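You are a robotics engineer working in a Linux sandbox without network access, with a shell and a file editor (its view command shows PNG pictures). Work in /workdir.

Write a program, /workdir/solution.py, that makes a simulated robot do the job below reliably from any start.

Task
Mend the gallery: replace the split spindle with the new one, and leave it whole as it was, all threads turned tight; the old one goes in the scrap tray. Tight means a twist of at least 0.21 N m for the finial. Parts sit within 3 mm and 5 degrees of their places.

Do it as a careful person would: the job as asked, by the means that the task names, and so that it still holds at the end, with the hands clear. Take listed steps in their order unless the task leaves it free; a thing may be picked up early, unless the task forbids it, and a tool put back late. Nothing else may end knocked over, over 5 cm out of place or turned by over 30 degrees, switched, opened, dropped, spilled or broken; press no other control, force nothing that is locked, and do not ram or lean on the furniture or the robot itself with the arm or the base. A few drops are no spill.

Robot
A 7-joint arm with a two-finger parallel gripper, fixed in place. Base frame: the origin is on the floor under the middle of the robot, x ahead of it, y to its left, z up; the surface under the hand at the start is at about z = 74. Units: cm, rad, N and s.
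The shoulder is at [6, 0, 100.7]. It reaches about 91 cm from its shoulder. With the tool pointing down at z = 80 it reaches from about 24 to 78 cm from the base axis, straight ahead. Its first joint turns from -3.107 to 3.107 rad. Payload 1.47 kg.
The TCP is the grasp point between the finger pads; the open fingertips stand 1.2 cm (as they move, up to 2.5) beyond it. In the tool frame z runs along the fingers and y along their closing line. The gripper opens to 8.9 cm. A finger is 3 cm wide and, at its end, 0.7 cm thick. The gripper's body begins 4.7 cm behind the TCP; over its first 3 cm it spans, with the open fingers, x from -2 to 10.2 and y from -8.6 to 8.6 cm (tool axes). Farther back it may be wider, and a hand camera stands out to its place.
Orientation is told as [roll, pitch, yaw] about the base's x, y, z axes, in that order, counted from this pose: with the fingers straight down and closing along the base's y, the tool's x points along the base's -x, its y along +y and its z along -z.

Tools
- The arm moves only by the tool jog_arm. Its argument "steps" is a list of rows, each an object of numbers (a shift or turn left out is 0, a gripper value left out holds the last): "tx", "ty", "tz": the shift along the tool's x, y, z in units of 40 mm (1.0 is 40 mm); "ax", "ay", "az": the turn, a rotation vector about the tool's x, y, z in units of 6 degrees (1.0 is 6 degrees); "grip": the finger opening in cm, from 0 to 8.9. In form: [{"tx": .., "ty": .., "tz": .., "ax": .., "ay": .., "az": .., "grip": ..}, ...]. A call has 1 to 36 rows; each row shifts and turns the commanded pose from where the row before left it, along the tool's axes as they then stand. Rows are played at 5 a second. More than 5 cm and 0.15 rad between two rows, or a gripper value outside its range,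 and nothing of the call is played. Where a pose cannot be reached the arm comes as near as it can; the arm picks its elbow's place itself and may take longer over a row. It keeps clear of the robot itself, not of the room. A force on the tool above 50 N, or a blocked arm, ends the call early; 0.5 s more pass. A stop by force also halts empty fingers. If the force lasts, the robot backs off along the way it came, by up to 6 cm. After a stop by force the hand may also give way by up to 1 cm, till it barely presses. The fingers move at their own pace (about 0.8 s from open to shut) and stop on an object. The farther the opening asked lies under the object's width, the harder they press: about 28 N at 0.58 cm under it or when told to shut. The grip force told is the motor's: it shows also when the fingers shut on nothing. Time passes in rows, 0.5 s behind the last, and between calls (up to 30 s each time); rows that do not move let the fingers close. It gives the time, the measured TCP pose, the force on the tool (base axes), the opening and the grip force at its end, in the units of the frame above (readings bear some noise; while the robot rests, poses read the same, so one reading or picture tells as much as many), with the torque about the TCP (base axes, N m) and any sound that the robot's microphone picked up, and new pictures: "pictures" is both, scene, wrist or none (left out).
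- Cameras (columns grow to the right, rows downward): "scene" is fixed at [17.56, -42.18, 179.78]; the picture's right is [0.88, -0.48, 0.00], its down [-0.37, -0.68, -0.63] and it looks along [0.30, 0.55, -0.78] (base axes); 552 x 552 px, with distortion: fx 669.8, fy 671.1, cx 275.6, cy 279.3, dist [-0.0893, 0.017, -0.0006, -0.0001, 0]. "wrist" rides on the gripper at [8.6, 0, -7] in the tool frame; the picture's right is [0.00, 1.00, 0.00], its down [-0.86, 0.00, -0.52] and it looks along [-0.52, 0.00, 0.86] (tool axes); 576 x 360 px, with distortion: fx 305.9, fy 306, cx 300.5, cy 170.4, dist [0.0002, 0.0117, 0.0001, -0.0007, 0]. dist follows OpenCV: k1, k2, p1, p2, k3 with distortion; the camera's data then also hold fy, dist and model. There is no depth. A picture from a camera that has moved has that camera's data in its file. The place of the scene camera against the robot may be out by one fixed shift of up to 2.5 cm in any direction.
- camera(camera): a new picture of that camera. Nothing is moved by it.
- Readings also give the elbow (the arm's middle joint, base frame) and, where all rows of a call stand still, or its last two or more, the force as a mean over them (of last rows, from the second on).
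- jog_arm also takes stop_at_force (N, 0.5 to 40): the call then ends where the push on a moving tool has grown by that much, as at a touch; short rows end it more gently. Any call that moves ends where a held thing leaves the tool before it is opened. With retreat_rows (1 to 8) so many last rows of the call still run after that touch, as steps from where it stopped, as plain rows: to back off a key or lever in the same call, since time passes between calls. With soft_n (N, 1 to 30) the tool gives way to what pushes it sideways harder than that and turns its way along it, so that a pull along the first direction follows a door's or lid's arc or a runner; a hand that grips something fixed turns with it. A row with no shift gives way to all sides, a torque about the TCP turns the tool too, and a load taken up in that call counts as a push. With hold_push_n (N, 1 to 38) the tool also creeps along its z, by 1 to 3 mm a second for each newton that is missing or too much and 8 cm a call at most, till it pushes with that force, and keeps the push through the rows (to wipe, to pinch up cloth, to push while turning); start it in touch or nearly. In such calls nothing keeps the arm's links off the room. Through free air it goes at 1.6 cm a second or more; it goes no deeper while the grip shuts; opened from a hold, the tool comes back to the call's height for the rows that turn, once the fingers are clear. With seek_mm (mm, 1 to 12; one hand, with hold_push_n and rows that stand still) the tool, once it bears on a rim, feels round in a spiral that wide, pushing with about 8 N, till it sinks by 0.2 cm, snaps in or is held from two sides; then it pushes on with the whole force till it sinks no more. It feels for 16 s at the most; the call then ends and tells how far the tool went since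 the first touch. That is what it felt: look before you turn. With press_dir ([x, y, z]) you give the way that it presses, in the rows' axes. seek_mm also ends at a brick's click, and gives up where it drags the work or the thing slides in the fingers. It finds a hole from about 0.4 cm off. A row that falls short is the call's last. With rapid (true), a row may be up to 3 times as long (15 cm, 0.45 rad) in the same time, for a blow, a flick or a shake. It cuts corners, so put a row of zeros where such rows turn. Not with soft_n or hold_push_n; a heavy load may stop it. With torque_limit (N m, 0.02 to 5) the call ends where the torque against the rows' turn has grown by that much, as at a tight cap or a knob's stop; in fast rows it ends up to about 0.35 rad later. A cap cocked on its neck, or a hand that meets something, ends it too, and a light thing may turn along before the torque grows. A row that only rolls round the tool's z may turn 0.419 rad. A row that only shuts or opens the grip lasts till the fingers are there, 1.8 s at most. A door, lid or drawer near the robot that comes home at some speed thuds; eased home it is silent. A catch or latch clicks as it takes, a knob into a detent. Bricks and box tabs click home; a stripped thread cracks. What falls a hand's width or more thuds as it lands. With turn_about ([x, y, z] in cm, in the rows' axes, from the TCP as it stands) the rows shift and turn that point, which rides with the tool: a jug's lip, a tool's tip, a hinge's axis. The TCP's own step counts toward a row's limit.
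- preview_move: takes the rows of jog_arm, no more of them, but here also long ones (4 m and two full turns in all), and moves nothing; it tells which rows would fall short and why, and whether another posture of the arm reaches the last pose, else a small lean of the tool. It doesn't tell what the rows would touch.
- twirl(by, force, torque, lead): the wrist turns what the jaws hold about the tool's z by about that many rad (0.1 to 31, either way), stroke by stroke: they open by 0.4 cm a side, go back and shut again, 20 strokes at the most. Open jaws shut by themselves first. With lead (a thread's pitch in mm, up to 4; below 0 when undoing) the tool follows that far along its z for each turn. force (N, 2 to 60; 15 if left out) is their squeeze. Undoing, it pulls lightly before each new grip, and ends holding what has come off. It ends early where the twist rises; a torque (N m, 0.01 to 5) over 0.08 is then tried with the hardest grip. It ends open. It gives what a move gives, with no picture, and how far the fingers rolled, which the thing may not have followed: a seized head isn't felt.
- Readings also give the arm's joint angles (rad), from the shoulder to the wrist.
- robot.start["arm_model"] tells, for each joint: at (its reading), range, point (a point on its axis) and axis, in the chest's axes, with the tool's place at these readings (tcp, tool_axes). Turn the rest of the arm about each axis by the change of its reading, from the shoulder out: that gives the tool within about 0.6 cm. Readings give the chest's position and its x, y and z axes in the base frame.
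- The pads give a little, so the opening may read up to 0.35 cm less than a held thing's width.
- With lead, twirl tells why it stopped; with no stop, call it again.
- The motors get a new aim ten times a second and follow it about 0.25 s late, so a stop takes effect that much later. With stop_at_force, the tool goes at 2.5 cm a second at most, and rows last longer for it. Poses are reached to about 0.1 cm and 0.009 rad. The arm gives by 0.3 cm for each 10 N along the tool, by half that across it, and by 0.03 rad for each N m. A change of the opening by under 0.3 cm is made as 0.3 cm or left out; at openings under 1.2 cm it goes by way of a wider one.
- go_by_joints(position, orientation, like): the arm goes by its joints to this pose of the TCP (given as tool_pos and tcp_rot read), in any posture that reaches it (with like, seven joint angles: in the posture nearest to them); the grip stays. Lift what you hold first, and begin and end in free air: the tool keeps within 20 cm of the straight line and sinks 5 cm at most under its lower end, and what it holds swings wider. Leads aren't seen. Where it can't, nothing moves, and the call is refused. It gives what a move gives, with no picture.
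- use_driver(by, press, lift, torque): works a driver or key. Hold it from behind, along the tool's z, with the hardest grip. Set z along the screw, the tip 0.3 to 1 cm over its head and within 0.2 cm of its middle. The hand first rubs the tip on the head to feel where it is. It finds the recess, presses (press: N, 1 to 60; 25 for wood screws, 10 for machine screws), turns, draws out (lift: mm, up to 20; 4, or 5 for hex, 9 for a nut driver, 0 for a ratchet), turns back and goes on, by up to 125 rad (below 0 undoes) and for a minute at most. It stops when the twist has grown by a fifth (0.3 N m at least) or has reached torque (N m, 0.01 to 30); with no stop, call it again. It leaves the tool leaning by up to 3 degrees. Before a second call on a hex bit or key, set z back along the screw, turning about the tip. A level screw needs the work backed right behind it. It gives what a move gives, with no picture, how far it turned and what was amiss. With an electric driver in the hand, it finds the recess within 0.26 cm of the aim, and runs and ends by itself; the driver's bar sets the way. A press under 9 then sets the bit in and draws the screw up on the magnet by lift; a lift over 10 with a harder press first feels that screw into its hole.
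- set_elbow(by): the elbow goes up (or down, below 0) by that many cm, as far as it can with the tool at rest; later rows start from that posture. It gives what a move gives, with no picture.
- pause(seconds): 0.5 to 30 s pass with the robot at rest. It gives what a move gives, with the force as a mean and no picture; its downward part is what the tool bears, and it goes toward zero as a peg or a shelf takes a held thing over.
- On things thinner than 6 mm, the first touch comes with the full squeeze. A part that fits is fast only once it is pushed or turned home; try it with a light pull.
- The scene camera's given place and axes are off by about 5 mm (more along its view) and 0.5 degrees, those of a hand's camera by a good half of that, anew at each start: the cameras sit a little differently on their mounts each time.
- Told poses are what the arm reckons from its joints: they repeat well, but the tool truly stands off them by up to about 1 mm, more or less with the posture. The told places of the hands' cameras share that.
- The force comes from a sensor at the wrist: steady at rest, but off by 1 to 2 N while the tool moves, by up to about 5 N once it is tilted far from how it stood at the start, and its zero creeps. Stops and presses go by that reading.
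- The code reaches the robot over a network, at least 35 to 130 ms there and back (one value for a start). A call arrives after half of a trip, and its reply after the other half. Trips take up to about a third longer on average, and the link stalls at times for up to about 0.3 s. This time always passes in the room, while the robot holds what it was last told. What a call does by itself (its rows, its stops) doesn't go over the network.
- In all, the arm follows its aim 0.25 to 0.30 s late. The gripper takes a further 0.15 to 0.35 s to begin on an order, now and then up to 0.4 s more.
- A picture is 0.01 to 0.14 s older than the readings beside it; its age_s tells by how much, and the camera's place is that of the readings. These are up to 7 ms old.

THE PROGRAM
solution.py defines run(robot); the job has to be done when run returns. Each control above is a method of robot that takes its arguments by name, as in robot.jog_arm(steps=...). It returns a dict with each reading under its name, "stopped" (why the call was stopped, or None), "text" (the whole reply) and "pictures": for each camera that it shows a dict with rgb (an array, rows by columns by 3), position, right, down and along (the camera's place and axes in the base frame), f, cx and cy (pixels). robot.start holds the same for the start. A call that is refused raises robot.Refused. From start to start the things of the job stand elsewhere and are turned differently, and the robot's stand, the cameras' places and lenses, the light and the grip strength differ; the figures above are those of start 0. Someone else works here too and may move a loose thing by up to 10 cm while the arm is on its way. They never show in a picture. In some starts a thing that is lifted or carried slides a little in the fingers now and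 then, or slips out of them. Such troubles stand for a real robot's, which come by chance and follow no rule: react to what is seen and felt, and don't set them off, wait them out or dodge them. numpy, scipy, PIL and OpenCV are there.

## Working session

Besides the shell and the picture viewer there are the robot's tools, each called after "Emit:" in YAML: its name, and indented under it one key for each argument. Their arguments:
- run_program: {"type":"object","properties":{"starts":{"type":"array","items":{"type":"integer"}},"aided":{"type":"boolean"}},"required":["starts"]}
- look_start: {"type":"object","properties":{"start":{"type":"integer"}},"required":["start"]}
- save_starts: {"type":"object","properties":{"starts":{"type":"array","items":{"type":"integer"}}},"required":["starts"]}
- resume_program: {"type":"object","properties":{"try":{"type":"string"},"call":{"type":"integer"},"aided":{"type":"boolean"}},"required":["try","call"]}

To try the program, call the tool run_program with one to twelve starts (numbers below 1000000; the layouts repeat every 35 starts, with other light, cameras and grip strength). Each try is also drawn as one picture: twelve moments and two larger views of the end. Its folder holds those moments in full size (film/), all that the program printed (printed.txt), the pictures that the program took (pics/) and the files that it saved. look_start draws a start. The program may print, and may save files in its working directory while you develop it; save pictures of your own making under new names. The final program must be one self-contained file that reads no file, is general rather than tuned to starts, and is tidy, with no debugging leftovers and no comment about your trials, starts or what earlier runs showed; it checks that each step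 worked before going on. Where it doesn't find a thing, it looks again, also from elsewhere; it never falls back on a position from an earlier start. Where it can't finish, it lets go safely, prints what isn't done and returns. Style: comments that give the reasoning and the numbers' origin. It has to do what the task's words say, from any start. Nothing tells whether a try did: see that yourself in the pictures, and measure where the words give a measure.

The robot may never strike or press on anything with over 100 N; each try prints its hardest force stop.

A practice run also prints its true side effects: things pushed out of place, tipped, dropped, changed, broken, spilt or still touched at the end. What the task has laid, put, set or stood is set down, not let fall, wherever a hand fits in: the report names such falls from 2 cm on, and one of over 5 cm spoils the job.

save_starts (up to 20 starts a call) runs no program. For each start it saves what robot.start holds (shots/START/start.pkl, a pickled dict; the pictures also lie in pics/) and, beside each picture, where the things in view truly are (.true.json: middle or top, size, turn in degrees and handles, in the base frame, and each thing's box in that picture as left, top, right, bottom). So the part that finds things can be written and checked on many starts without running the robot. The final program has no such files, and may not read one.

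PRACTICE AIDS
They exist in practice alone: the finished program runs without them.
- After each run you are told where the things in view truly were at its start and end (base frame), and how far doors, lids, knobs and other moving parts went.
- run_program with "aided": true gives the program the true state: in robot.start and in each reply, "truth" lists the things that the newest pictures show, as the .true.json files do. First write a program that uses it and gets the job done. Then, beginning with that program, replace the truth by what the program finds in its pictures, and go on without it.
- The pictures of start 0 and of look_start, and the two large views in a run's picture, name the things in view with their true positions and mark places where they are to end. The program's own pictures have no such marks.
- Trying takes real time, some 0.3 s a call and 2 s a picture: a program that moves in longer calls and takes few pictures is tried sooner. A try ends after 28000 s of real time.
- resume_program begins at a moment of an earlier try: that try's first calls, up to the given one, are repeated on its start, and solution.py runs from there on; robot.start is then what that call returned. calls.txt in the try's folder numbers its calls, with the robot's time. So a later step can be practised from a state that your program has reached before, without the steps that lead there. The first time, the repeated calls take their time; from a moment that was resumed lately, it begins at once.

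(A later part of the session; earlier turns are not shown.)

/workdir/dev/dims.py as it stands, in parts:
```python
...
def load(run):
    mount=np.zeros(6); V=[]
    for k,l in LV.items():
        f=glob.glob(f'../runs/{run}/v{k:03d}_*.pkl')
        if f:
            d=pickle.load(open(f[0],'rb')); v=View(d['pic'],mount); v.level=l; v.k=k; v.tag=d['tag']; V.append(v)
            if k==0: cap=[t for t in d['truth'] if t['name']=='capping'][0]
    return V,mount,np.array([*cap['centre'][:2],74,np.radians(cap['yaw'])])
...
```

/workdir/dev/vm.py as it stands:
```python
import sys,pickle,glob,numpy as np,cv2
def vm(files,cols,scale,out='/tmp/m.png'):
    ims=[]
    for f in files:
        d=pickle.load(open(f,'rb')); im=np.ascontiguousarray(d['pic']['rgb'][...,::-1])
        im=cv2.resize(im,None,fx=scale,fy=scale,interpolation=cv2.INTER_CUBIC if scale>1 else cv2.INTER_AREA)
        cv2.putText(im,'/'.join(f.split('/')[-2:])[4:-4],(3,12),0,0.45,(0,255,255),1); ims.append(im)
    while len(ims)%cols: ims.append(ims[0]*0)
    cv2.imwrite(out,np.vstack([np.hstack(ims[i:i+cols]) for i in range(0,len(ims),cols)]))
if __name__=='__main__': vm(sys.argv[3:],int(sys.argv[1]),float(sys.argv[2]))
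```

```bash
cd /workdir/dev; cat src/f_job.py debug.py
```

```text
# ---------------------------------------------------------------- the job

BEYOND_BALL = 1.0     # the finial's widest part lies in the middle of the pads
OVER_PLANK = 2.65     # TCP over a plank's underside: the fingertips end 0.2 above that
SWINGS = (0, 0.4, -0.4, 0.8, -0.8, 1.2, -1.2, 1.6, -1.6, 2.1, -2.1, 2.5, -2.5)   # azimuths to try, from outward


class Job(Worker):

    # -- finding the gallery

    def first_views(self):
        """The start's pictures, then views from high up all round."""
        yield from (View(picture, np.zeros(6)) for picture in self.robot.start["pictures"].values())
        for azimuth in (0, 0.6, -0.6, 1.2, -1.2):
            self.arm.move(hand_at(self.arm.shoulder * [1, 1, 0] + 48 * heading(azimuth) + 114 * UP,
                                  azimuth, LOOK_DOWN))
            yield self.picture()

    def gallery_guesses(self, view, centre, radius):
        capping = Rest((34.8, 4.0, FINIAL_SEAT), np.pi)
        for _, pose in likely_places(view, DARK_WOOD, capping, centre, radius, count=2):
            away = pose.R[:, 1] @ heading(self.arm.outward(pose.p)) > 0
            yield pose if away else pose @ Pose(R=turn(UP * np.pi))

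    def find_gallery(self):
        bench = self.bench
        for first in self.first_views():
            for guess in self.gallery_guesses(first, np.array([30.0, 0, 74.0]), 90):   # the table is at about 74
                view = self.look_at(guess @ (0, -5, 0), 44, guess.yaw + np.pi / 2)
                for pose in self.gallery_guesses(view, guess.p, 35):
                    pose = fit([(view, bench.assembly())], pose, ANY_HEIGHT, WOOD, reach=1.5)
                    if (view.agreement(bench.assembly(), pose, WOOD) or 0) > 0.5:
                        bench.set_gallery(pose)
                        bench.chart(view)
                        return view
        raise Stuck("the gallery is not to be seen")

    def survey(self):
        """Measure the gallery from several sides. The same fit finds how the wrist camera really sits
        on the hand, as its error turns with the hand while the gallery stays put."""
        bench = self.bench
        self.arm.unwind()
        views = [self.find_gallery()]
        for place, span, facing, lean in (((24, -4, 0), 38, 1, LOOK_DOWN), ((-22, -2, 0), 38, 1, rad(38)),
                                          ((0, -1, 9), 24, 1, LOOK_DOWN), ((6, 0, 9), 24, 2, 0),
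                                          ((-6, 0, 9), 24, 0, 0)):
            views.append(self.look_at(bench.gallery @ place, span, bench.gallery.yaw + facing * np.pi / 2, lean))
        self.sights = [(view, bench.assembly()) for view in views]
        self.refit_gallery()
        if np.median([view.agreement(pieces, bench.gallery, WOOD) or 0 for view, pieces in self.sights]) < 0.75:
            raise Stuck("the gallery does not look as expected")
        for thing in (bench.tray, bench.block):
            if not any([self.spot(view, thing, bench.gallery.p, 55) for view in views[:3]]):
                self.find(thing)

    def refit_gallery(self):
        self.bench.set_gallery(fit(self.sights, self.bench.gallery, ANY_HEIGHT, WOOD, calibrate=True))

    @property
    def plank_azimuth(self):
        """Along the gallery, the way that is nearer to outward."""
        gallery = self.bench.gallery
        return gallery.yaw + np.pi * (gallery.R[:, 0] @ heading(self.arm.outward(gallery.p)) < 0)

    # -- parking

    def park(self):
        """Set the held thing down on bare table in front of the gallery, leaving room for those to come."""
        bench, thing = self.bench, self.held
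        # Wished place and margin. The planks lie in two lanes with finger room between them; the
        # finials, which could roll, keep well away from the table's edge.
        wishes = {bench.rail: ((6, -10.5, 0), (1.5, 3)), bench.capping: ((6, -18, 0), (1.5, 3)),
                  bench.finials[0]: ((29, -11, 0), (4, 5.5)), bench.finials[1]: ((-17, -11, 0), (4, 5.5))}
        booked, hand = [], None
        for other, (wish, margin) in wishes.items():
            if other is not thing and other not in bench.fitted:
                continue
            places = bench.free_places(other, margin, booked)
            places = bench.gallery @ places[np.argsort(np.linalg.norm((places - wish) * [1, 1.5, 1], axis=1))]
            if other is not thing:
                booked += [(other, Pose(place, bench.gallery.R)) for place in places[:1]]
                continue
            hands = (self.hand_for(place, azimuth) for place in places[:150] for azimuth in (
                [self.arm.outward(place) + swing for swing in SWINGS] if thing in bench.finials
                else [self.plank_azimuth]))
            hand = next((hand for hand in hands if self.fits([hand + 0.1 * UP, self.over(hand)], thing.width + 2)), None)
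            break
        if hand is None:
            raise Stuck(f"there is no room to put the {thing.name} down")
        self.go(hand + 2 * UP)
        self.sink(hand, 2.5, past=1.5)
        rests = self.arm.pose @ self.hold
        self.let_go(Pose(np.r_[rests.p[:2], bench.gallery.p[2]], turn(UP * rests.yaw)))

    # -- finials

    def strokes(self, finial):
        """Lean and half stroke for turning this finial. Beyond the reach of an upright hand, a leaning
        one swings round the stud in shorter strokes."""
        ball = self.bench.seat(finial) @ (0, 0, BALL)
        outward = self.arm.outward(ball)
        for lean, half in ((0, 2.5), (20, 1.1), (24, 1.05), (28, 1.0), (32, 0.8), (36, 0.6)):
            if all(self.arm.reaches(hand_at(ball + rise * UP, outward + swing, rad(lean), BEYOND_BALL))
                   for swing in (-half, 0, half) for rise in (0, 2.8)):
                return outward, rad(lean), half
        raise Stuck("a finial is out of the arm's reach")

    def swing(self, ball, lean, start, end, pitch=0.0, step=None, **options):
        """Swing the hand round the upright through ball, from azimuth start to end, following a thread
        of this pitch. Gives the azimuth reached and the ball's place there."""
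        step = step or (0.4 if lean == 0 else 0.13)   # just under the limits for a row
        azimuths = np.linspace(start, end, int(np.ceil(abs(end - start) / step)) + 1)[1:]
        rise = UP * pitch / (2 * np.pi)
        poses = [hand_at(ball + rise * (azimuth - start), azimuth, lean, BEYOND_BALL) for azimuth in azimuths]
        if not self.arm.follow(poses, **options):
            middle = (start + end) / 2
            end = middle + wrap(hand_angles(self.arm.aim)[0] - middle)
        return end, ball + rise * (end - start)

    def on_thread(self):
        """Pull lightly. The arm gives 0.3 cm for 10 N, so 0.2 cm makes about 6 N if the thread holds."""
        arm, start = self.arm, self.arm.aim
        before = arm.rest()[0][2]
        arm.move(start + 0.2 * UP)
        pull = before - arm.rest()[0][2]
        arm.move(start)
        self.note("pull", pull)
        return pull > 2

    def unscrew(self, finial):
        arm = self.arm
        outward, lean, half = self.strokes(finial)
        first, last = outward - half, outward + half
        ball = self.bench.seat(finial) @ (0, 0, BALL)
        self.take(finial, lambda: [hand_at(ball, first, lean, BEYOND_BALL)])
        turns = 0
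        while turns < 2.5 * THREAD_TURNS:
            ball = self.swing(ball, lean, first, last, PITCH * (turns < THREAD_TURNS))[1]
            turns += half / np.pi
            self.note("undo", turns)
            if turns > THREAD_TURNS - 1 and not self.on_thread():
                self.bench.fitted.discard(finial)
                self.lift(1.8)
                return
            arm.grip(finial.width + 1)
            self.swing(ball, lean, last, first)
            arm.grip(0)
        self.let_go(finial.pose)
        raise Stuck("a finial does not come off its stud")

    def screw_on(self, finial):
        arm, bench = self.arm, self.bench
        outward, lean, half = self.strokes(finial)
        first, last = outward + half, outward - half

        def grasps():
            ball = finial.pose @ (0, 0, BALL)
            return (hand_at(ball, arm.outward(ball) + swing, lean, BEYOND_BALL) for swing in SWINGS)

        self.take(finial, grasps)
        self.lift(1.5)
        start = bench.seat(finial) @ (0, 0, THREAD_TURNS * PITCH)
        self.insert(start, first, STUD_TOP - FINIAL_SEAT - THREAD_TURNS * PITCH, 3)
        ball = arm.aim @ (0, 0, BEYOND_BALL)
        turns = 0
        while True:
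            slow = turns + half / np.pi > THREAD_TURNS - 0.7
            reached, ball = self.swing(ball, lean, first, last, PITCH, 0.13 if slow else None, torque_limit=0.1)
            turns += (first - reached) / (2 * np.pi)
            self.note("screw", turns)
            if arm.reading["stopped"]:
                break
            if turns > THREAD_TURNS + 3:
                raise Stuck("a finial does not come to its seat")
            arm.grip(finial.width + 1)
            self.swing(ball, lean, last, first)
            arm.grip(0)
        self.tighten(finial, ball, lean, reached, first)
        bench.fitted.add(finial)
        self.let_go(bench.seat(finial))

    def tighten(self, finial, ball, lean, azimuth, first):
        arm = self.arm
        arm.grip(finial.width + 1)
        if first - azimuth > 0.05:
            azimuth = self.swing(ball, lean, azimuth, first)[0]
        zero = arm.rest()[1][2]
        arm.grip(0)
        for _ in range(40):
            twist = arm.rest()[1][2] - zero
            self.note("twist", twist)
            if twist > 0.3:
                return
            azimuth = self.swing(ball, lean, azimuth, azimuth - 0.03)[0]

    def insert(self, point, azimuth, depth, force):
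        """Lower the held thing till its foot is at point, over a pin or into a hole that it meets depth
        higher. Where it lands on the rim instead, try again a little to each side."""
        goal = self.hand_for(point, azimuth)
        above = (depth + 0.5) * UP
        self.go(self.over(goal, depth + 2))
        self.note("arrived")
        ring = [heading(azimuth + k * np.pi / 3) for k in (0, 3, 1, 4, 2, 5)]
        for offset in [0 * UP] + [0.15 * way for way in ring] + [0.3 * way for way in ring]:
            self.arm.settle(goal + offset + above)
            height = self.sink(goal + offset, force)
            self.note("insert", height)
            if height < 0.2:
                return
            self.arm.move(goal + offset + above, step=0.5)
        raise Stuck(f"the {self.held.name} does not go into its place")

    # -- planks

    def take_plank(self, plank):
        def grasps():
            yaw = plank.pose.yaw
            azimuths = sorted((yaw, yaw + np.pi), key=lambda a: abs(wrap(a - self.plank_azimuth)))
            return [hand_at(plank.pose.p + OVER_PLANK * UP, azimuth) for azimuth in azimuths]

        self.take(plank, grasps)

    def lift_off(self, plank):
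        self.take_plank(plank)
        self.bench.fitted.discard(plank)
        self.lift(STUD_TOP + 0.8 - self.bench.seats[plank].p[2])

    def put_on(self, plank):
        bench = self.bench
        self.take_plank(plank)
        self.lift(1.5)
        self.insert(bench.seat(plank).p, self.plank_azimuth, STUD_TOP - bench.seats[plank].p[2], 6)
        bench.fitted.add(plank)
        self.let_go(bench.seat(plank))

    # -- spindles

    def pick_out_split(self):
        """The split spindle is the weathered, grey one."""
        bench = self.bench
        view = self.look_at(bench.gallery @ (0, -1, 5), 26, bench.gallery.yaw + np.pi / 2, rad(15))
        self.sights.append((view, bench.assembly()))
        self.refit_gallery()
        axis = [[(0, 0, z) for z in np.linspace(3, 7, 12)]]
        greys = [view.at(view.mask(GREY), spindle.pose @ axis).mean() for spindle in bench.spindles]
        self.note("greys", greys)
        if max(greys) < 0.4:
            raise Mishap("no spindle looks split")
        self.old = old = bench.spindles[int(np.argmax(greys))]
        old.name, old.colour, old.width, old.rests = "split spindle", GREY, 1.56, bench.spare.rests
        bench.seats[bench.spare] = bench.seats[old]

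    def scrap(self):
        arm, bench, old = self.arm, self.bench, self.old
        self.find(bench.tray)
        across_row = bench.gallery.yaw + np.pi / 2
        self.take(old, lambda: (hand_at(old.pose @ (0, 0, COLLAR), across_row, rad(lean))
                                for lean in (-14, -7, 0, 10, 20)))
        bench.fitted.discard(old)
        self.lift(2.2)
        points = self.hold @ np.vstack(old.pieces)
        hands = []
        for lean in sorted(rad([-14, 0, 30, 38, 46]), key=lambda lean: abs(np.cos(lean - self.held_lean()))):
            for azimuth in bench.tray.pose.yaw + rad([90, -90, 0, 180]):
                R = hand_axes(azimuth, lean)
                load = points @ R.T
                middle = np.r_[(load.min(0) + load.max(0))[:2] / 2, load[:, 2].min()]
                hands.append(Pose(bench.tray.pose @ (0, 0, TRAY_FLOOR) - middle, R))
        hand = next((hand for hand in hands if self.fits([hand + 0.4 * UP, self.over(hand)], 3.2, old)), None)
        if hand is None:
            raise Stuck("the hand cannot get into the scrap tray")
        self.go(self.over(hand))
        self.note("arrived")
        arm.move(hand + 1.5 * UP, step=0.5, stop_at_force=3)
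        self.sink(hand, 2)
        self.let_go(None)

    def fit_spare(self):
        arm, bench, spare = self.arm, self.bench, self.bench.spare

        def grasps():
            collar = spare.pose @ (0, 0, COLLAR)
            return (hand_at(collar, arm.outward(collar) + swing, rad(lean))
                    for lean in range(0, 60, 3) for swing in SWINGS[:5])

        self.take(spare, grasps, bench.block)
        bench.spare_in_block = False
        self.lift(2.2)
        seat = bench.seat(spare)
        azimuths = bench.gallery.yaw + np.pi / 2 + np.array(SWINGS[:5]) / 2
        azimuth = next((a for a in azimuths if self.fits([self.hand_for(seat.p, a)], 3.2, spare)), azimuths[0])
        self.insert(seat.p, azimuth, 1.6, 3)
        bench.fitted.add(spare)
        self.let_go(seat)

    def note(self, *words):
        pass

    def do(self):
        bench = self.bench
        self.survey()
        for finial in bench.finials:
            self.unscrew(finial)
            self.park()
        for plank in (bench.capping, bench.rail):
            self.lift_off(plank)
            self.park()
        self.pick_out_split()
        self.scrap()
        self.fit_spare()
        for plank in (bench.rail, bench.capping):
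            self.put_on(plank)
        for finial in bench.finials:
            self.screw_on(finial)
        self.look_at(bench.gallery @ (0, -2, 5), 34, bench.gallery.yaw + np.pi / 2, rad(45))


def run(robot):
    Job(robot).do()


# ================= development logging only =================
import pickle, traceback, time as _time
np.set_printoptions(precision=2, suppress=True, linewidth=200)
_LOG = open('log.txt', 'w')
def _log(*a, show=False):
    s = ' '.join(f'{x:.3f}' if isinstance(x, float) else str(x) for x in a)
    _LOG.write(s + '\n'); _LOG.flush()
    if show: print(s)
class _Spy:
    def __init__(s, robot):
        s.rb = robot; s.start = robot.start; s.Refused = robot.Refused; s.job = None; s.n = 0; s.k = 0
        s.truth = robot.start.get('truth', []); s.t = 0; s.last = None; s.seen = {}
    def __getattr__(s, name):
        f = getattr(s.rb, name)
        def call(**k):
            r = f(**k); s.n += 1; s.truth = r.get('truth', []); j = s.job
            if 't' in r:
                s.t = r['t']
                extra = [l[:200] for l in r['text'].split('\n') if l.split(':')[0] not in ('t','tool_pos','tcp_rot','ft_force','moment','finger_gap','grip_force','joint angles','elbow','chest position','chest axes','pictures','mean force') and not l.startswith('joints allow')]
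                _log(f'  #{s.n}', name, len(k.get('steps', [])), {a: b for a, b in k.items() if a not in ('steps', 'pictures', 'position', 'orientation', 'like')} or '', r['t'], r['tool_pos'], 'F', r['ft_force'], 'M', r['moment'], 'gap', r['finger_gap'], r['grip_force'], 'q', np.round(r['joint angles'], 1).tolist(), extra or '')
                if extra and not any('changed by as much' in e or 'torque grew' in e for e in extra): _log('TEXT', s.n, r['t'], extra, show=True)
                s.watch(Pose(r['tool_pos'], Rotation.from_euler('xyz', r['tcp_rot']).as_matrix() @ FINGERS_DOWN))
            if name == 'camera':
                tag = '_'.join(x.name for x in traceback.extract_stack()[:-1] if x.name not in ('run', 'do', 'picture', 'call', 'wrapped', '<module>', 'look_at', '<lambda>', 'main', 'attempt'))[-40:]
                pickle.dump(dict(tag=tag, n=s.n, pic=r['pictures'][k['camera']], truth=s.truth, mount=j.mount.copy(), tool=(j.arm.pose.p, j.arm.pose.R), gap=j.arm.gap,
                                 held=j.held and j.held.name, hold=j.held and (j.hold.p, j.hold.R), things=[(t.name, t.pose and (t.pose.p, t.pose.R)) for t in j.bench.things]), open(f'v{s.k:03d}_{tag}.pkl', 'wb'))
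                _log(f'  #{s.n} picture v{s.k:03d}_{tag}'); s.k += 1
                s.watch(j.arm.pose)
            return r
        return call
    def near(s, name, p):
        names = {'new spindle': 'spindle'}
        c = [t for t in s.truth if t['name'] == names.get(name, name) and 'centre' in t]
        return min(c, key=lambda t: distance(t['centre'], p)) if c else None
    def watch(s, tool):
        j = s.job
        if j.held:
            mid = np.vstack(j.held.pieces); mid = (mid.min(0) + mid.max(0)) / 2
            t = s.near(j.held.name, tool @ (j.hold @ mid))
            if t:
                e = tool.inv() @ t['centre'] - j.hold @ mid; tilt = np.degrees(np.arccos(np.clip((tool @ j.hold).R[2, 2], -1, 1)))
                now = np.r_[e, (t['tilt'] - tilt) / 12]
                if s.last is None or abs(now - s.last).max() > 0.2:
                    _log('HAND', s.n, s.t, j.held.name, 'off', e, 'tilt', t['tilt'], round(tilt), show=bool(abs(now).max() > 0.22)); s.last = now
        else: s.last = None
        for t in s.truth:
            if t['name'] in ('spindle block', 'scrap tray') and 'centre' in t:
                old = s.seen.get(t['name'])
                if old and distance(old, t['centre']) > 0.4: _log('MOVED', s.n, s.t, t['name'], old, t['centre'], t['yaw'], show=True)
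                s.seen[t['name']] = t['centre']
def _wrap(cls, name, after=None):
    f = getattr(cls, name)
    def wrapped(self, *a, **k):
        _log('>', name, *[x.name for x in a if isinstance(x, Thing)], self.robot.n, self.robot.t)
        r = f(self, *a, **k)
        if after: after(self, r, *a, **k)
        return r
    setattr(cls, name, wrapped)
def _spotted(self, ok, view, thing, *a, **k):
    if not ok: return _log('SPOT', thing.name, 'not seen')
    mid = np.vstack(thing.pieces); mid = thing.pose @ ((mid.min(0) + mid.max(0)) / 2); t = self.robot.near(thing.name, mid)
    e = mid - t['centre'] if t else np.zeros(3)
    _log('SPOT', thing.name, mid, 'err', e if t else None, 'yaw', round(np.degrees(thing.pose.yaw), 1), t and (t['yaw'], t['tilt']), 'agree', view.agreement(thing.pieces, thing.pose, thing.colour, self.bench.known(thing)), show=bool(abs(e[:2]).max() > 0.25))
def _refit(self, r):
    g = self.bench.gallery
    _log('GALLERY', g.p, round(np.degrees(g.yaw), 2), 'mount', self.mount[:3], np.degrees(self.mount[3:]), [round(v.agreement(p, g, WOOD) or 0, 2) for v, p in self.sights])
def _note(self, *words):
    t = self.held and self.robot.near(self.held.name, self.arm.pose.p)
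    _log('NOTE', *words, t and (t['centre'], t['yaw'], t['tilt']))
    if words[0] == 'arrived': self.picture()
    if words[0] == 'insert' and abs(words[1]) > 0.2: _log('INSERT', self.held.name, words[1], show=True)
Job.note = _note
_wrap(Worker, 'spot', _spotted); _wrap(Job, 'refit_gallery', _refit)
_wrap(Worker, 'lift', lambda self, r, *a: self.picture())
for _n in ('unscrew', 'park', 'lift_off', 'scrap', 'fit_spare', 'put_on', 'screw_on', 'tighten', 'insert'): _wrap(Job, _n)
for _n in ('take', 'find', 'let_go'): _wrap(Worker, _n)
_init = Worker.__init__
def _init2(self, robot):
    _init(self, robot); robot.job = self
Worker.__init__ = _init2
_run = run
def run(robot):
    spy = _Spy(robot)
    try: _run(spy)
    except Exception as e:
        _log(traceback.format_exc()); print('FAILED', spy.n, spy.t, repr(e), [x.name for x in traceback.extract_tb(e.__traceback__)][-5:])
        try: spy.camera(camera='wrist'); spy.camera(camera='scene')
        except Exception: pass
    print('cpu', round(_time.process_time()))
```

```bash
cd /workdir/runs; ls 014_start1 | head -80; tail -60 014_start1/log.txt | cut -c1-260
```

```text
calls.txt
film
film.png
log.txt
pics
printed.txt
solution.py
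v000_le_as_main__run_code_survey_find_gallery.pkl
v001__run_module_as_main__run_code_survey.pkl
v002__run_module_as_main__run_code_survey.pkl
v003__run_module_as_main__run_code_survey.pkl
v004__run_module_as_main__run_code_survey.pkl
v005__run_module_as_main__run_code_survey.pkl
v006__run_module_as_main__run_code_unscrew.pkl
v007__run_module_as_main__run_code_unscrew.pkl
v008__run_module_as_main__run_code_lift_off.pkl
v009__run_module_as_main__run_code_lift_off.pkl
v010__module_as_main__run_code_pick_out_split.pkl
v011_s_main__run_code_scrap_find_look_down_on.pkl
v012__run_module_as_main__run_code_scrap.pkl
v013_run_module_as_main__run_code_scrap__note.pkl
v014_un_code_fit_spare_take_find_look_down_on.pkl
v015__module_as_main__run_code_fit_spare_take.pkl
v016__run_module_as_main__run_code_fit_spare.pkl
v017_as_main__run_code_fit_spare_insert__note.pkl
v018_put_on_take_plank_take_find_look_down_on.pkl
v019_as_main__run_code_put_on_take_plank_take.pkl
v020__run_module_as_main__run_code_put_on.pkl
v021_le_as_main__run_code_put_on_insert__note.pkl
v022_put_on_take_plank_take_find_look_down_on.pkl
v023_as_main__run_code_put_on_take_plank_take.pkl
v024__run_module_as_main__run_code.pkl
v025__run_module_as_main__run_code.pkl
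  #222 jog_arm 13  400.300 [53.05, 36.07, 89.74] F [0.5, -0.1, -1.0] M [0.02, 0.09, 0.01] gap 3.000 28.200 q [0.4, 0.5, 0.2, 1.6, -0.1, 1.1, -0.8] 
NOTE arrived ([53.0, 36.1, 87.6], -90.0, 0)
  #223 jog_arm 3  401.500 [53.02, 36.06, 89.75] F [0.2, 0.1, -0.9] M [-0.01, 0.05, 0.0] gap 3.000 28.200 q [0.4, 0.5, 0.2, 1.6, -0.1, 1.1, -0.8] 
  #224 picture v021_le_as_main__run_code_put_on_insert__note
  #225 jog_arm 1  402.600 [53.06, 36.1, 88.27] F [0.4, 0.2, -1.0] M [-0.02, 0.07, 0.01] gap 3.000 28.000 q [0.5, 0.5, 0.2, 1.6, -0.1, 1.0, -0.8] 
  #226 jog_arm 3  403.800 [53.05, 36.09, 88.26] F [0.3, 0.0, -0.9] M [0.0, 0.07, 0.01] gap 3.000 27.700 q [0.4, 0.5, 0.2, 1.6, -0.1, 1.0, -0.8] 
  #227 jog_arm 1  404.700 [53.07, 35.95, 88.35] F [0.2, 0.0, -1.0] M [0.0, 0.04, 0.0] gap 3.000 27.600 q [0.4, 0.5, 0.2, 1.6, -0.1, 1.0, -0.8] 
  #228 jog_arm 3  406.000 [53.07, 35.95, 88.33] F [0.3, 0.0, -0.9] M [0.0, 0.06, 0.0] gap 3.000 28.300 q [0.4, 0.5, 0.2, 1.6, -0.1, 1.0, -0.8] 
  #229 jog_arm 1  406.800 [53.09, 35.93, 88.31] F [0.2, 0.1, -1.1] M [0.0, 0.04, 0.01] gap 3.000 27.900 q [0.5, 0.5, 0.2, 1.6, -0.1, 1.0, -0.8] 
  #230 jog_arm 24 {'stop_at_force': 6} 412.400 [53.09, 35.96, 84.08] F [-0.1, 0.0, 0.6] M [-0.03, 0.04, 0.08] gap 3.000 28.800 q [0.5, 0.6, 0.2, 1.7, -0.2, 0.9, -0.8] ["stopped in row 24: the force on the tool changed by as much as was asked; the commanded pos
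NOTE insert -0.119 ([53.0, 36.0, 82.0], -90.0, 0)
> let_go 230 412.400
  #231 jog_arm 1  413.700 [53.08, 35.94, 84.08] F [0.3, -0.2, -0.2] M [0.04, 0.07, 0.01] gap 4.560 0.100 q [0.5, 0.6, 0.2, 1.7, -0.2, 0.9, -0.8] 
  #232 jog_arm 3  415.000 [53.05, 35.93, 89.56] F [0.3, -0.1, -0.4] M [0.02, 0.08, 0.01] gap 4.560 0.100 q [0.4, 0.5, 0.3, 1.6, -0.1, 1.1, -0.8] 
> put_on capping 232 415.000
> take capping 232 415.000
> find capping 232 415.000
  #233 jog_arm 16  418.900 [31.5, 30.07, 90.24] F [0.9, -0.1, 0.0] M [0.02, 0.15, 0.02] gap 8.880 0.100 q [0.3, -0.4, 0.7, 2.7, -0.4, 0.5, 1.4] 
  #234 jog_arm 3  420.100 [31.51, 30.1, 90.25] F [0.8, -0.1, 0.3] M [0.02, 0.16, 0.01] gap 8.880 0.100 q [0.3, -0.4, 0.7, 2.7, -0.4, 0.5, 1.4] 
  #235 picture v022_put_on_take_plank_take_find_look_down_on
> spot capping 235 420.100
SPOT capping [35.08 29.93 74.67] err [ 0.08 -0.07  0.07] yaw -90.100 (-90.0, 0) agree 1.000
  #236 jog_arm 18  424.600 [35.12, 29.98, 82.17] F [0.4, -0.2, -0.1] M [0.04, 0.08, 0.01] gap 5.760 0.100 q [0.8, 0.1, -0.0, 2.4, -0.0, 0.6, -0.8] 
  #237 jog_arm 3  425.900 [35.11, 29.97, 82.2] F [0.5, -0.2, -0.2] M [0.04, 0.1, 0.01] gap 5.760 0.000 q [0.8, 0.1, -0.0, 2.4, -0.0, 0.6, -0.8] 
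  #238 picture v023_as_main__run_code_put_on_take_plank_take
> spot capping 238 425.900
SPOT capping [35.01 29.89 74.67] err [ 0.01 -0.11  0.07] yaw -90.000 (-90.0, 0) agree 1.000
  #239 jog_arm 1  426.900 [35.15, 29.94, 79.71] F [0.3, 0.0, -0.1] M [0.01, 0.06, 0.01] gap 5.760 0.100 q [0.8, 0.1, -0.0, 2.4, -0.0, 0.6, -0.8] 
  #240 jog_arm 3  428.200 [35.14, 29.94, 79.72] F [0.3, -0.2, -0.1] M [0.03, 0.07, 0.01] gap 5.760 0.000 q [0.8, 0.1, -0.0, 2.4, -0.0, 0.6, -0.8] 
  #241 jog_arm 1  429.100 [35.06, 30.0, 79.71] F [0.3, 0.0, -0.4] M [0.01, 0.06, 0.01] gap 5.760 0.100 q [0.8, 0.1, -0.0, 2.4, 0.0, 0.6, -0.8] 
  #242 jog_arm 3  430.400 [35.06, 29.99, 79.71] F [0.5, -0.1, -0.5] M [0.02, 0.11, 0.01] gap 5.760 0.000 q [0.8, 0.1, -0.0, 2.4, 0.0, 0.6, -0.8] 
  #243 jog_arm 1  431.200 [35.09, 29.84, 79.69] F [0.3, -0.2, -0.2] M [0.03, 0.07, 0.01] gap 5.760 0.200 q [0.8, 0.1, -0.0, 2.4, 0.0, 0.6, -0.8] 
  #244 jog_arm 7 {'stop_at_force': 5} 433.400 [35.06, 29.94, 77.34] F [0.1, -0.3, 0.4] M [0.01, 0.07, 0.01] gap 5.810 0.100 q [0.8, 0.2, -0.0, 2.4, 0.0, 0.5, -0.8] ["stopped in row 7: the force on the tool changed by as much as was asked; the commanded pose no
  #245 jog_arm 2  434.500 [35.0, 29.84, 82.21] F [0.2, 0.1, -0.7] M [-0.01, 0.06, 0.01] gap 5.760 0.100 q [0.8, 0.1, -0.0, 2.4, 0.0, 0.6, -0.8] 
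Traceback (most recent call last):
  File "solution.py", line 1211, in run
    try: _run(spy)
         ~~~~^^^^^
  File "solution.py", line 1125, in run
    Job(robot).do()
    ~~~~~~~~~~~~~^^
  File "solution.py", line 1118, in do
    self.put_on(plank)
    ~~~~~~~~~~~^^^^^^^
  File "solution.py", line 1182, in wrapped
    r = f(self, *a, **k)
  File "solution.py", line 1036, in put_on
    self.take_plank(plank)
    ~~~~~~~~~~~~~~~^^^^^^^
  File "solution.py", line 1027, in take_plank
    self.take(plank, grasps)
    ~~~~~~~~~^^^^^^^^^^^^^^^
  File "solution.py", line 1182, in wrapped
    r = f(self, *a, **k)
  File "solution.py", line 769, in take
    raise Mishap(f"the fingers met something over the {thing.name}")
<run_path>.Mishap: the fingers met something over the capping

  #246 picture v024__run_module_as_main__run_code
  #247 picture v025__run_module_as_main__run_code
```

```bash
cd /workdir/runs; grep -v '^  #' 014_start23/log.txt | cut -c1-220
```

```text
> refit_gallery 19 33.900
GALLERY [63.   31.02 73.96] -89.940 mount [ 0.04 -0.07 -0.32] [-0.19  0.13  0.23] [np.float64(0.99), np.float64(0.91), np.float64(0.98), np.float64(0.99), np.float64(0.96), np.float64(0.94)]
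> spot scrap tray 19 33.900
SPOT scrap tray [66.99  0.93 75.71] err [-0.01 -0.07  0.01] yaw 89.900 (-90.0, 0) agree 0.976
> spot scrap tray 19 33.900
SPOT scrap tray [66.98  1.04 75.71] err [-0.02  0.04  0.01] yaw 90.100 (-90.0, 0) agree 0.919
> spot scrap tray 19 33.900
SPOT scrap tray not seen
> spot spindle block 19 33.900
SPOT spindle block [67.83 58.72 75.16] err [-0.07 -0.08 -0.04] yaw -9.600 (-100.0, 0) agree 1.000
> spot spindle block 19 33.900
SPOT spindle block [62.39 13.66 75.16] err [ -5.51 -45.14  -0.04] yaw -0.900 (-100.0, 0) agree 0.725
> spot spindle block 19 33.900
SPOT spindle block [67.87 58.88 75.16] err [-0.03  0.08 -0.04] yaw -9.400 (-100.0, 0) agree 1.000
> unscrew finial 19 33.900
> take finial 19 33.900
HAND 29 50.800 finial off [-0.02 -0.04 -0.01] tilt 0 0
NOTE undo 0.796 ([63.0, 16.0, 85.8], -164.0, 0)
NOTE undo 1.592 ([63.0, 16.0, 85.9], 123.0, 0)
NOTE undo 2.387 ([63.0, 16.0, 86.0], 50.0, 0)
NOTE undo 3.183 ([63.0, 16.0, 86.1], -23.0, 0)
NOTE undo 3.979 ([63.0, 16.0, 86.1], -97.0, 0)
NOTE undo 4.775 ([63.0, 16.0, 86.2], -170.0, 0)
NOTE undo 5.570 ([63.0, 16.0, 86.3], 116.0, 0)
NOTE pull 3.400 ([63.0, 16.0, 86.3], 115.0, 0)
NOTE undo 6.366 ([63.0, 16.0, 86.4], 43.0, 1)
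NOTE pull 1.700 ([63.0, 16.0, 86.4], 43.0, 1)
> lift 65 123.200
> park 68 125.800
> let_go 70 136.100
> unscrew finial 72 138.700
> take finial 72 138.700
HAND 82 158.900 finial off [-0.14  0.02 -0.1 ] tilt 0 0
NOTE undo 0.350 ([63.0, 46.0, 85.8], 27.0, 0)
HAND 85 166.900 finial off [ 0.14  0.02 -0.06] tilt 0 0
NOTE undo 0.700 ([63.0, 46.0, 85.8], 153.0, 0)
NOTE undo 1.050 ([63.0, 46.0, 85.8], -81.0, 0)
NOTE undo 1.401 ([63.0, 46.0, 85.9], 46.0, 0)
HAND 98 204.400 finial off [-0.07 -0.02  0.03] tilt 0 0
NOTE undo 1.751 ([63.0, 46.0, 85.9], 172.0, 0)
NOTE undo 2.101 ([63.0, 46.0, 86.0], -61.0, 0)
NOTE undo 2.451 ([63.0, 46.0, 86.0], 65.0, 0)
NOTE undo 2.801 ([63.0, 46.0, 86.0], -169.0, 0)
NOTE undo 3.151 ([63.0, 46.0, 86.1], -43.0, 0)
HAND 116 253.900 finial off [ 0.14 -0.01 -0.08] tilt 0 0
NOTE undo 3.501 ([63.0, 46.0, 86.1], 83.0, 0)
NOTE undo 3.852 ([63.0, 46.0, 86.1], -151.0, 0)
NOTE undo 4.202 ([63.0, 46.0, 86.2], -25.0, 0)
NOTE undo 4.552 ([63.0, 46.0, 86.2], 101.0, 0)
HAND 134 302.900 finial off [-0.08  0.02  0.02] tilt 0 0
NOTE undo 4.902 ([63.0, 46.0, 86.2], -132.0, 0)
NOTE undo 5.252 ([63.0, 46.0, 86.3], -6.0, 0)
NOTE pull 2.400 ([63.0, 46.0, 86.3], -6.0, 0)
NOTE undo 5.602 ([63.0, 46.0, 86.3], 121.0, 0)
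NOTE pull 2.600 ([63.0, 46.0, 86.3], 121.0, 0)
NOTE undo 5.952 ([63.0, 46.0, 86.3], -113.0, 0)
NOTE pull 2.400 ([63.0, 46.0, 86.3], -112.0, 0)
NOTE undo 6.303 ([63.0, 45.9, 86.3], 13.0, 0)
NOTE pull 0.400 ([63.0, 46.0, 86.3], 13.0, 0)
> lift 166 362.700
> park 169 365.400
> let_go 171 372.700
> lift_off capping 173 375.200
> take capping 173 375.200
> lift 182 388.600
HAND 183 390.900 capping off [-0.03  0.07 -0.94] tilt 2 0
> park 185 392.100
> let_go 187 399.600
> lift_off top rail 189 402.100
> take top rail 189 402.100
> lift 198 413.900
HAND 199 416.600 top rail off [-0.04  0.06 -0.07] tilt 0 0
> park 201 417.800
> let_go 203 424.600
> refit_gallery 208 433.000
GALLERY [63.   31.01 74.15] -89.920 mount [ 0.03 -0.07 -0.55] [-0.19  0.14  0.21] [np.float64(0.99), np.float64(0.9), np.float64(0.99), np.float64(0.98), np.float64(0.97), np.float64(0.94), np.float64(0.96)]
NOTE greys [np.float32(0.0), np.float32(0.0), np.float32(0.0), np.float32(0.9941406), np.float32(0.0)] None
> scrap 208 433.000
> find scrap tray 208 433.000
> spot scrap tray 211 437.900
SPOT scrap tray [67.02  1.03 75.71] err [0.02 0.03 0.01] yaw 90.200 (-90.0, 0) agree 0.994
> take split spindle 211 437.900
> lift 220 451.100
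HAND 221 452.800 split spindle off [0.02 0.1  0.18] tilt 1 1
NOTE arrived ([66.9, 0.9, 81.9], -90.0, 61)
> let_go 228 465.700
> fit_spare 230 468.200
> take new spindle spindle block 230 468.200
> find spindle block 230 468.200
> spot spindle block 233 474.300
SPOT spindle block [67.89 58.92 75.16] err [-0.01  0.12 -0.04] yaw -9.600 (-100.0, 0) agree 1.000
> spot spindle block 236 477.400
SPOT spindle block [67.86 58.89 75.16] err [-0.04  0.09 -0.04] yaw -9.500 (-100.0, 0) agree 1.000
> lift 244 488.900
HAND 245 490.600 new spindle off [-0.03  0.04 -0.02] tilt 0 0
> insert 247 491.800
NOTE arrived ([63.1, 25.9, 82.3], -148.0, 0)
NOTE insert 0.788 ([63.0, 26.0, 79.5], -148.0, 0)
INSERT new spindle 0.788
NOTE insert -0.212 ([63.1, 26.0, 78.5], -149.0, 1)
INSERT new spindle -0.212
> let_go 263 516.000
> put_on top rail 265 518.500
> take top rail 265 518.500
> find top rail 265 518.500
> spot top rail 268 521.800
SPOT top rail [53.03 25.02 74.56] err [ 0.03  0.02 -0.04] yaw -90.000 (-90.0, 0) agree 0.959
Traceback (most recent call last):
  File "solution.py", line 1211, in run
    try: _run(spy)
         ~~~~^^^^^
  File "solution.py", line 1125, in run
    Job(robot).do()
    ~~~~~~~~~~~~~^^
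  File "solution.py", line 1118, in do
    self.put_on(plank)
    ~~~~~~~~~~~^^^^^^^
  File "solution.py", line 1182, in wrapped
    r = f(self, *a, **k)
  File "solution.py", line 1036, in put_on
    self.take_plank(plank)
    ~~~~~~~~~~~~~~~^^^^^^^
  File "solution.py", line 1027, in take_plank
    self.take(plank, grasps)
    ~~~~~~~~~^^^^^^^^^^^^^^^
  File "solution.py", line 1182, in wrapped
    r = f(self, *a, **k)
  File "solution.py", line 754, in take
    raise Mishap(f"the hand cannot get at the {thing.name}")
<run_path>.Mishap: the hand cannot get at the top rail
```

```bash
cd /workdir/runs; python3 ../dev/vm.py 2 1.0 014_start1/v022*.pkl 014_start1/v023*.pkl 014_start1/v024*.pkl 014_start1/v025*.pkl; cat 014_start1/printed.txt; python3 - <<'E'
import pickle,glob
for f in sorted(glob.glob('/workdir/runs/014_start1/v02[2-5]*.pkl')):
    d=pickle.load(open(f,'rb'))
    print(f[-40:],[(t['name'],t.get('centre'),t.get('yaw')) for t in d['truth'] if t['name'] in('capping','finial')])
E
sed -n '/> lift_off capping/,/> lift_off top/p' 014_start23/log.txt | cut -c1-230
```

```text
SPOT scrap tray [57.02  5.68 75.82] err [ 0.02 -0.32  0.12] yaw 90.100 (-90.0, 0) agree 0.992
SPOT spindle block [52.43 18.44 75.27] err [ -8.27 -35.26   0.07] yaw -0.600 (-78.0, 0) agree 0.714
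FAILED 245 434.5 Mishap('the fingers met something over the capping') ['wrapped', 'put_on', 'take_plank', 'wrapped', 'take']
cpu 6
on_take_plank_take_find_look_down_on.pkl [('capping', [35.0, 30.0, 74.6], -90.0), ('finial', [41.0, 53.0, 75.9], -97.0), ('finial', [42.1, 7.0, 75.9], -116.0)]
ain__run_code_put_on_take_plank_take.pkl [('capping', [35.0, 30.0, 74.6], -90.0), ('finial', [41.0, 53.0, 75.9], -97.0), ('finial', [42.1, 7.0, 75.9], -116.0)]
1/v024__run_module_as_main__run_code.pkl [('capping', [30.0, 28.1, 74.6], -90.0), ('finial', [41.0, 53.0, 75.9], -97.0), ('finial', [42.1, 7.0, 75.9], -116.0)]
1/v025__run_module_as_main__run_code.pkl [('capping', [30.0, 28.1, 74.6], -90.0), ('finial', [42.1, 7.0, 75.9], -116.0)]
> lift_off capping 173 375.200
> take capping 173 375.200
  #174 jog_arm 11  378.100 [63.08, 31.01, 90.69] F [0.3, -0.5, 0.1] M [0.07, 0.04, -0.01] gap 5.800 0.100 q [-0.0, 0.9, 0.9, 1.2, -0.6, 1.3, -0.8] 
  #175 jog_arm 1  379.100 [63.03, 30.99, 88.14] F [0.5, -0.5, 0.1] M [0.08, 0.08, -0.01] gap 5.800 0.100 q [-0.0, 0.9, 0.9, 1.3, -0.6, 1.3, -0.8] 
  #176 jog_arm 3  380.400 [63.08, 31.01, 88.17] F [0.4, -0.3, 0.0] M [0.05, 0.07, 0.0] gap 5.800 0.000 q [-0.0, 0.9, 0.9, 1.3, -0.6, 1.3, -0.8] 
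  #177 jog_arm 1  381.200 [63.05, 31.01, 88.16] F [0.5, -0.7, -0.1] M [0.11, 0.09, -0.01] gap 5.800 0.100 q [-0.0, 0.9, 0.9, 1.2, -0.7, 1.3, -0.7] 
  #178 jog_arm 3  382.500 [63.04, 31.04, 88.18] F [0.5, -0.4, 0.1] M [0.07, 0.08, -0.01] gap 5.800 0.100 q [-0.0, 0.9, 0.9, 1.2, -0.7, 1.3, -0.7] 
  #179 jog_arm 1  383.300 [62.95, 30.99, 88.27] F [0.7, -0.3, 0.0] M [0.05, 0.11, 0.0] gap 5.800 0.100 q [-0.0, 0.9, 0.9, 1.3, -0.7, 1.3, -0.7] 
  #180 jog_arm 6 {'stop_at_force': 5} 385.200 [62.93, 31.06, 85.25] F [0.5, -0.6, 0.0] M [0.1, 0.07, -0.01] gap 5.800 0.000 q [-0.0, 0.9, 0.9, 1.3, -0.7, 1.2, -0.7] 
  #181 jog_arm 3  386.400 [62.92, 31.04, 85.25] F [0.5, -0.6, -0.2] M [0.08, 0.07, -0.01] gap 5.800 0.100 q [-0.0, 0.9, 0.9, 1.3, -0.7, 1.2, -0.7] 
  #182 jog_arm 1  388.600 [63.01, 30.96, 85.21] F [0.1, -0.4, 0.3] M [0.06, 0.02, 0.0] gap 4.000 27.000 q [-0.0, 0.9, 0.9, 1.3, -0.7, 1.2, -0.7] 
> lift 182 388.600
  #183 jog_arm 8 {'stop_at_force': 8} 390.900 [62.93, 31.04, 88.45] F [0.4, -0.7, -0.9] M [0.11, 0.07, -0.02] gap 4.000 27.400 q [-0.0, 0.9, 0.9, 1.3, -0.7, 1.3, -0.7] 
HAND 183 390.900 capping off [-0.03  0.07 -0.94] tilt 2 0
  #184 jog_arm 3  392.100 [62.93, 31.03, 88.42] F [0.5, -0.7, -0.9] M [0.1, 0.08, -0.01] gap 4.000 27.400 q [-0.0, 0.9, 0.9, 1.3, -0.7, 1.3, -0.7] 
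  #185 picture v008__run_module_as_main__run_code_lift_off
> park 185 392.100
  #186 jog_arm 17  396.300 [44.97, 24.95, 78.59] F [0.2, -0.8, -0.9] M [0.12, 0.04, -0.01] gap 4.000 27.200 q [-0.4, 0.5, 1.0, 2.2, -0.6, 0.7, -0.6] 
  #187 jog_arm 18 {'stop_at_force': 2.5} 399.600 [45.02, 24.96, 76.44] F [0.6, -0.3, 0.0] M [0.1, 0.09, -0.01] gap 4.000 27.500 q [-0.4, 0.6, 0.9, 2.2, -0.7, 0.7, -0.5] ["stopped in row 13: the force on the tool changed by as much
> let_go 187 399.600
  #188 jog_arm 1  400.800 [45.02, 24.96, 76.44] F [0.4, -0.6, 0.1] M [0.09, 0.06, 0.0] gap 5.640 0.000 q [-0.4, 0.6, 0.9, 2.2, -0.7, 0.7, -0.5] 
  #189 jog_arm 3  402.100 [44.98, 24.97, 81.93] F [0.7, -0.5, 0.0] M [0.09, 0.11, -0.01] gap 5.640 0.100 q [-0.5, 0.4, 1.1, 2.2, -0.6, 0.8, -0.6] 
> lift_off top rail 189 402.100Traceback (most recent call last):
  File "/workdir/runs/../dev/vm.py", line 10, in <module>
    if __name__=='__main__': vm(sys.argv[3:],int(sys.argv[1]),float(sys.argv[2]))
                             ~~^^^^^^^^^^^^^^^^^^^^^^^^^^^^^^^^^^^^^^^^^^^^^^^^^^
  File "/workdir/runs/../dev/vm.py", line 9, in vm
    cv2.imwrite(out,np.vstack([np.hstack(ims[i:i+cols]) for i in range(0,len(ims),cols)]))
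                               ~~~~~~~~~^^^^^^^^^^^^^^^
    return _nx.concatenate(arrs, 1, dtype=dtype, casting=casting)
           ~~~~~~~~~~~~~~~^^^^^^^^^^^^^^^^^^^^^^^^^^^^^^^^^^^^^^^
ValueError: all the input array dimensions except for the concatenation axis must match exactly, but along dimension 0, the array at index 0 has size 360 and the array at index 1 has size 552
```

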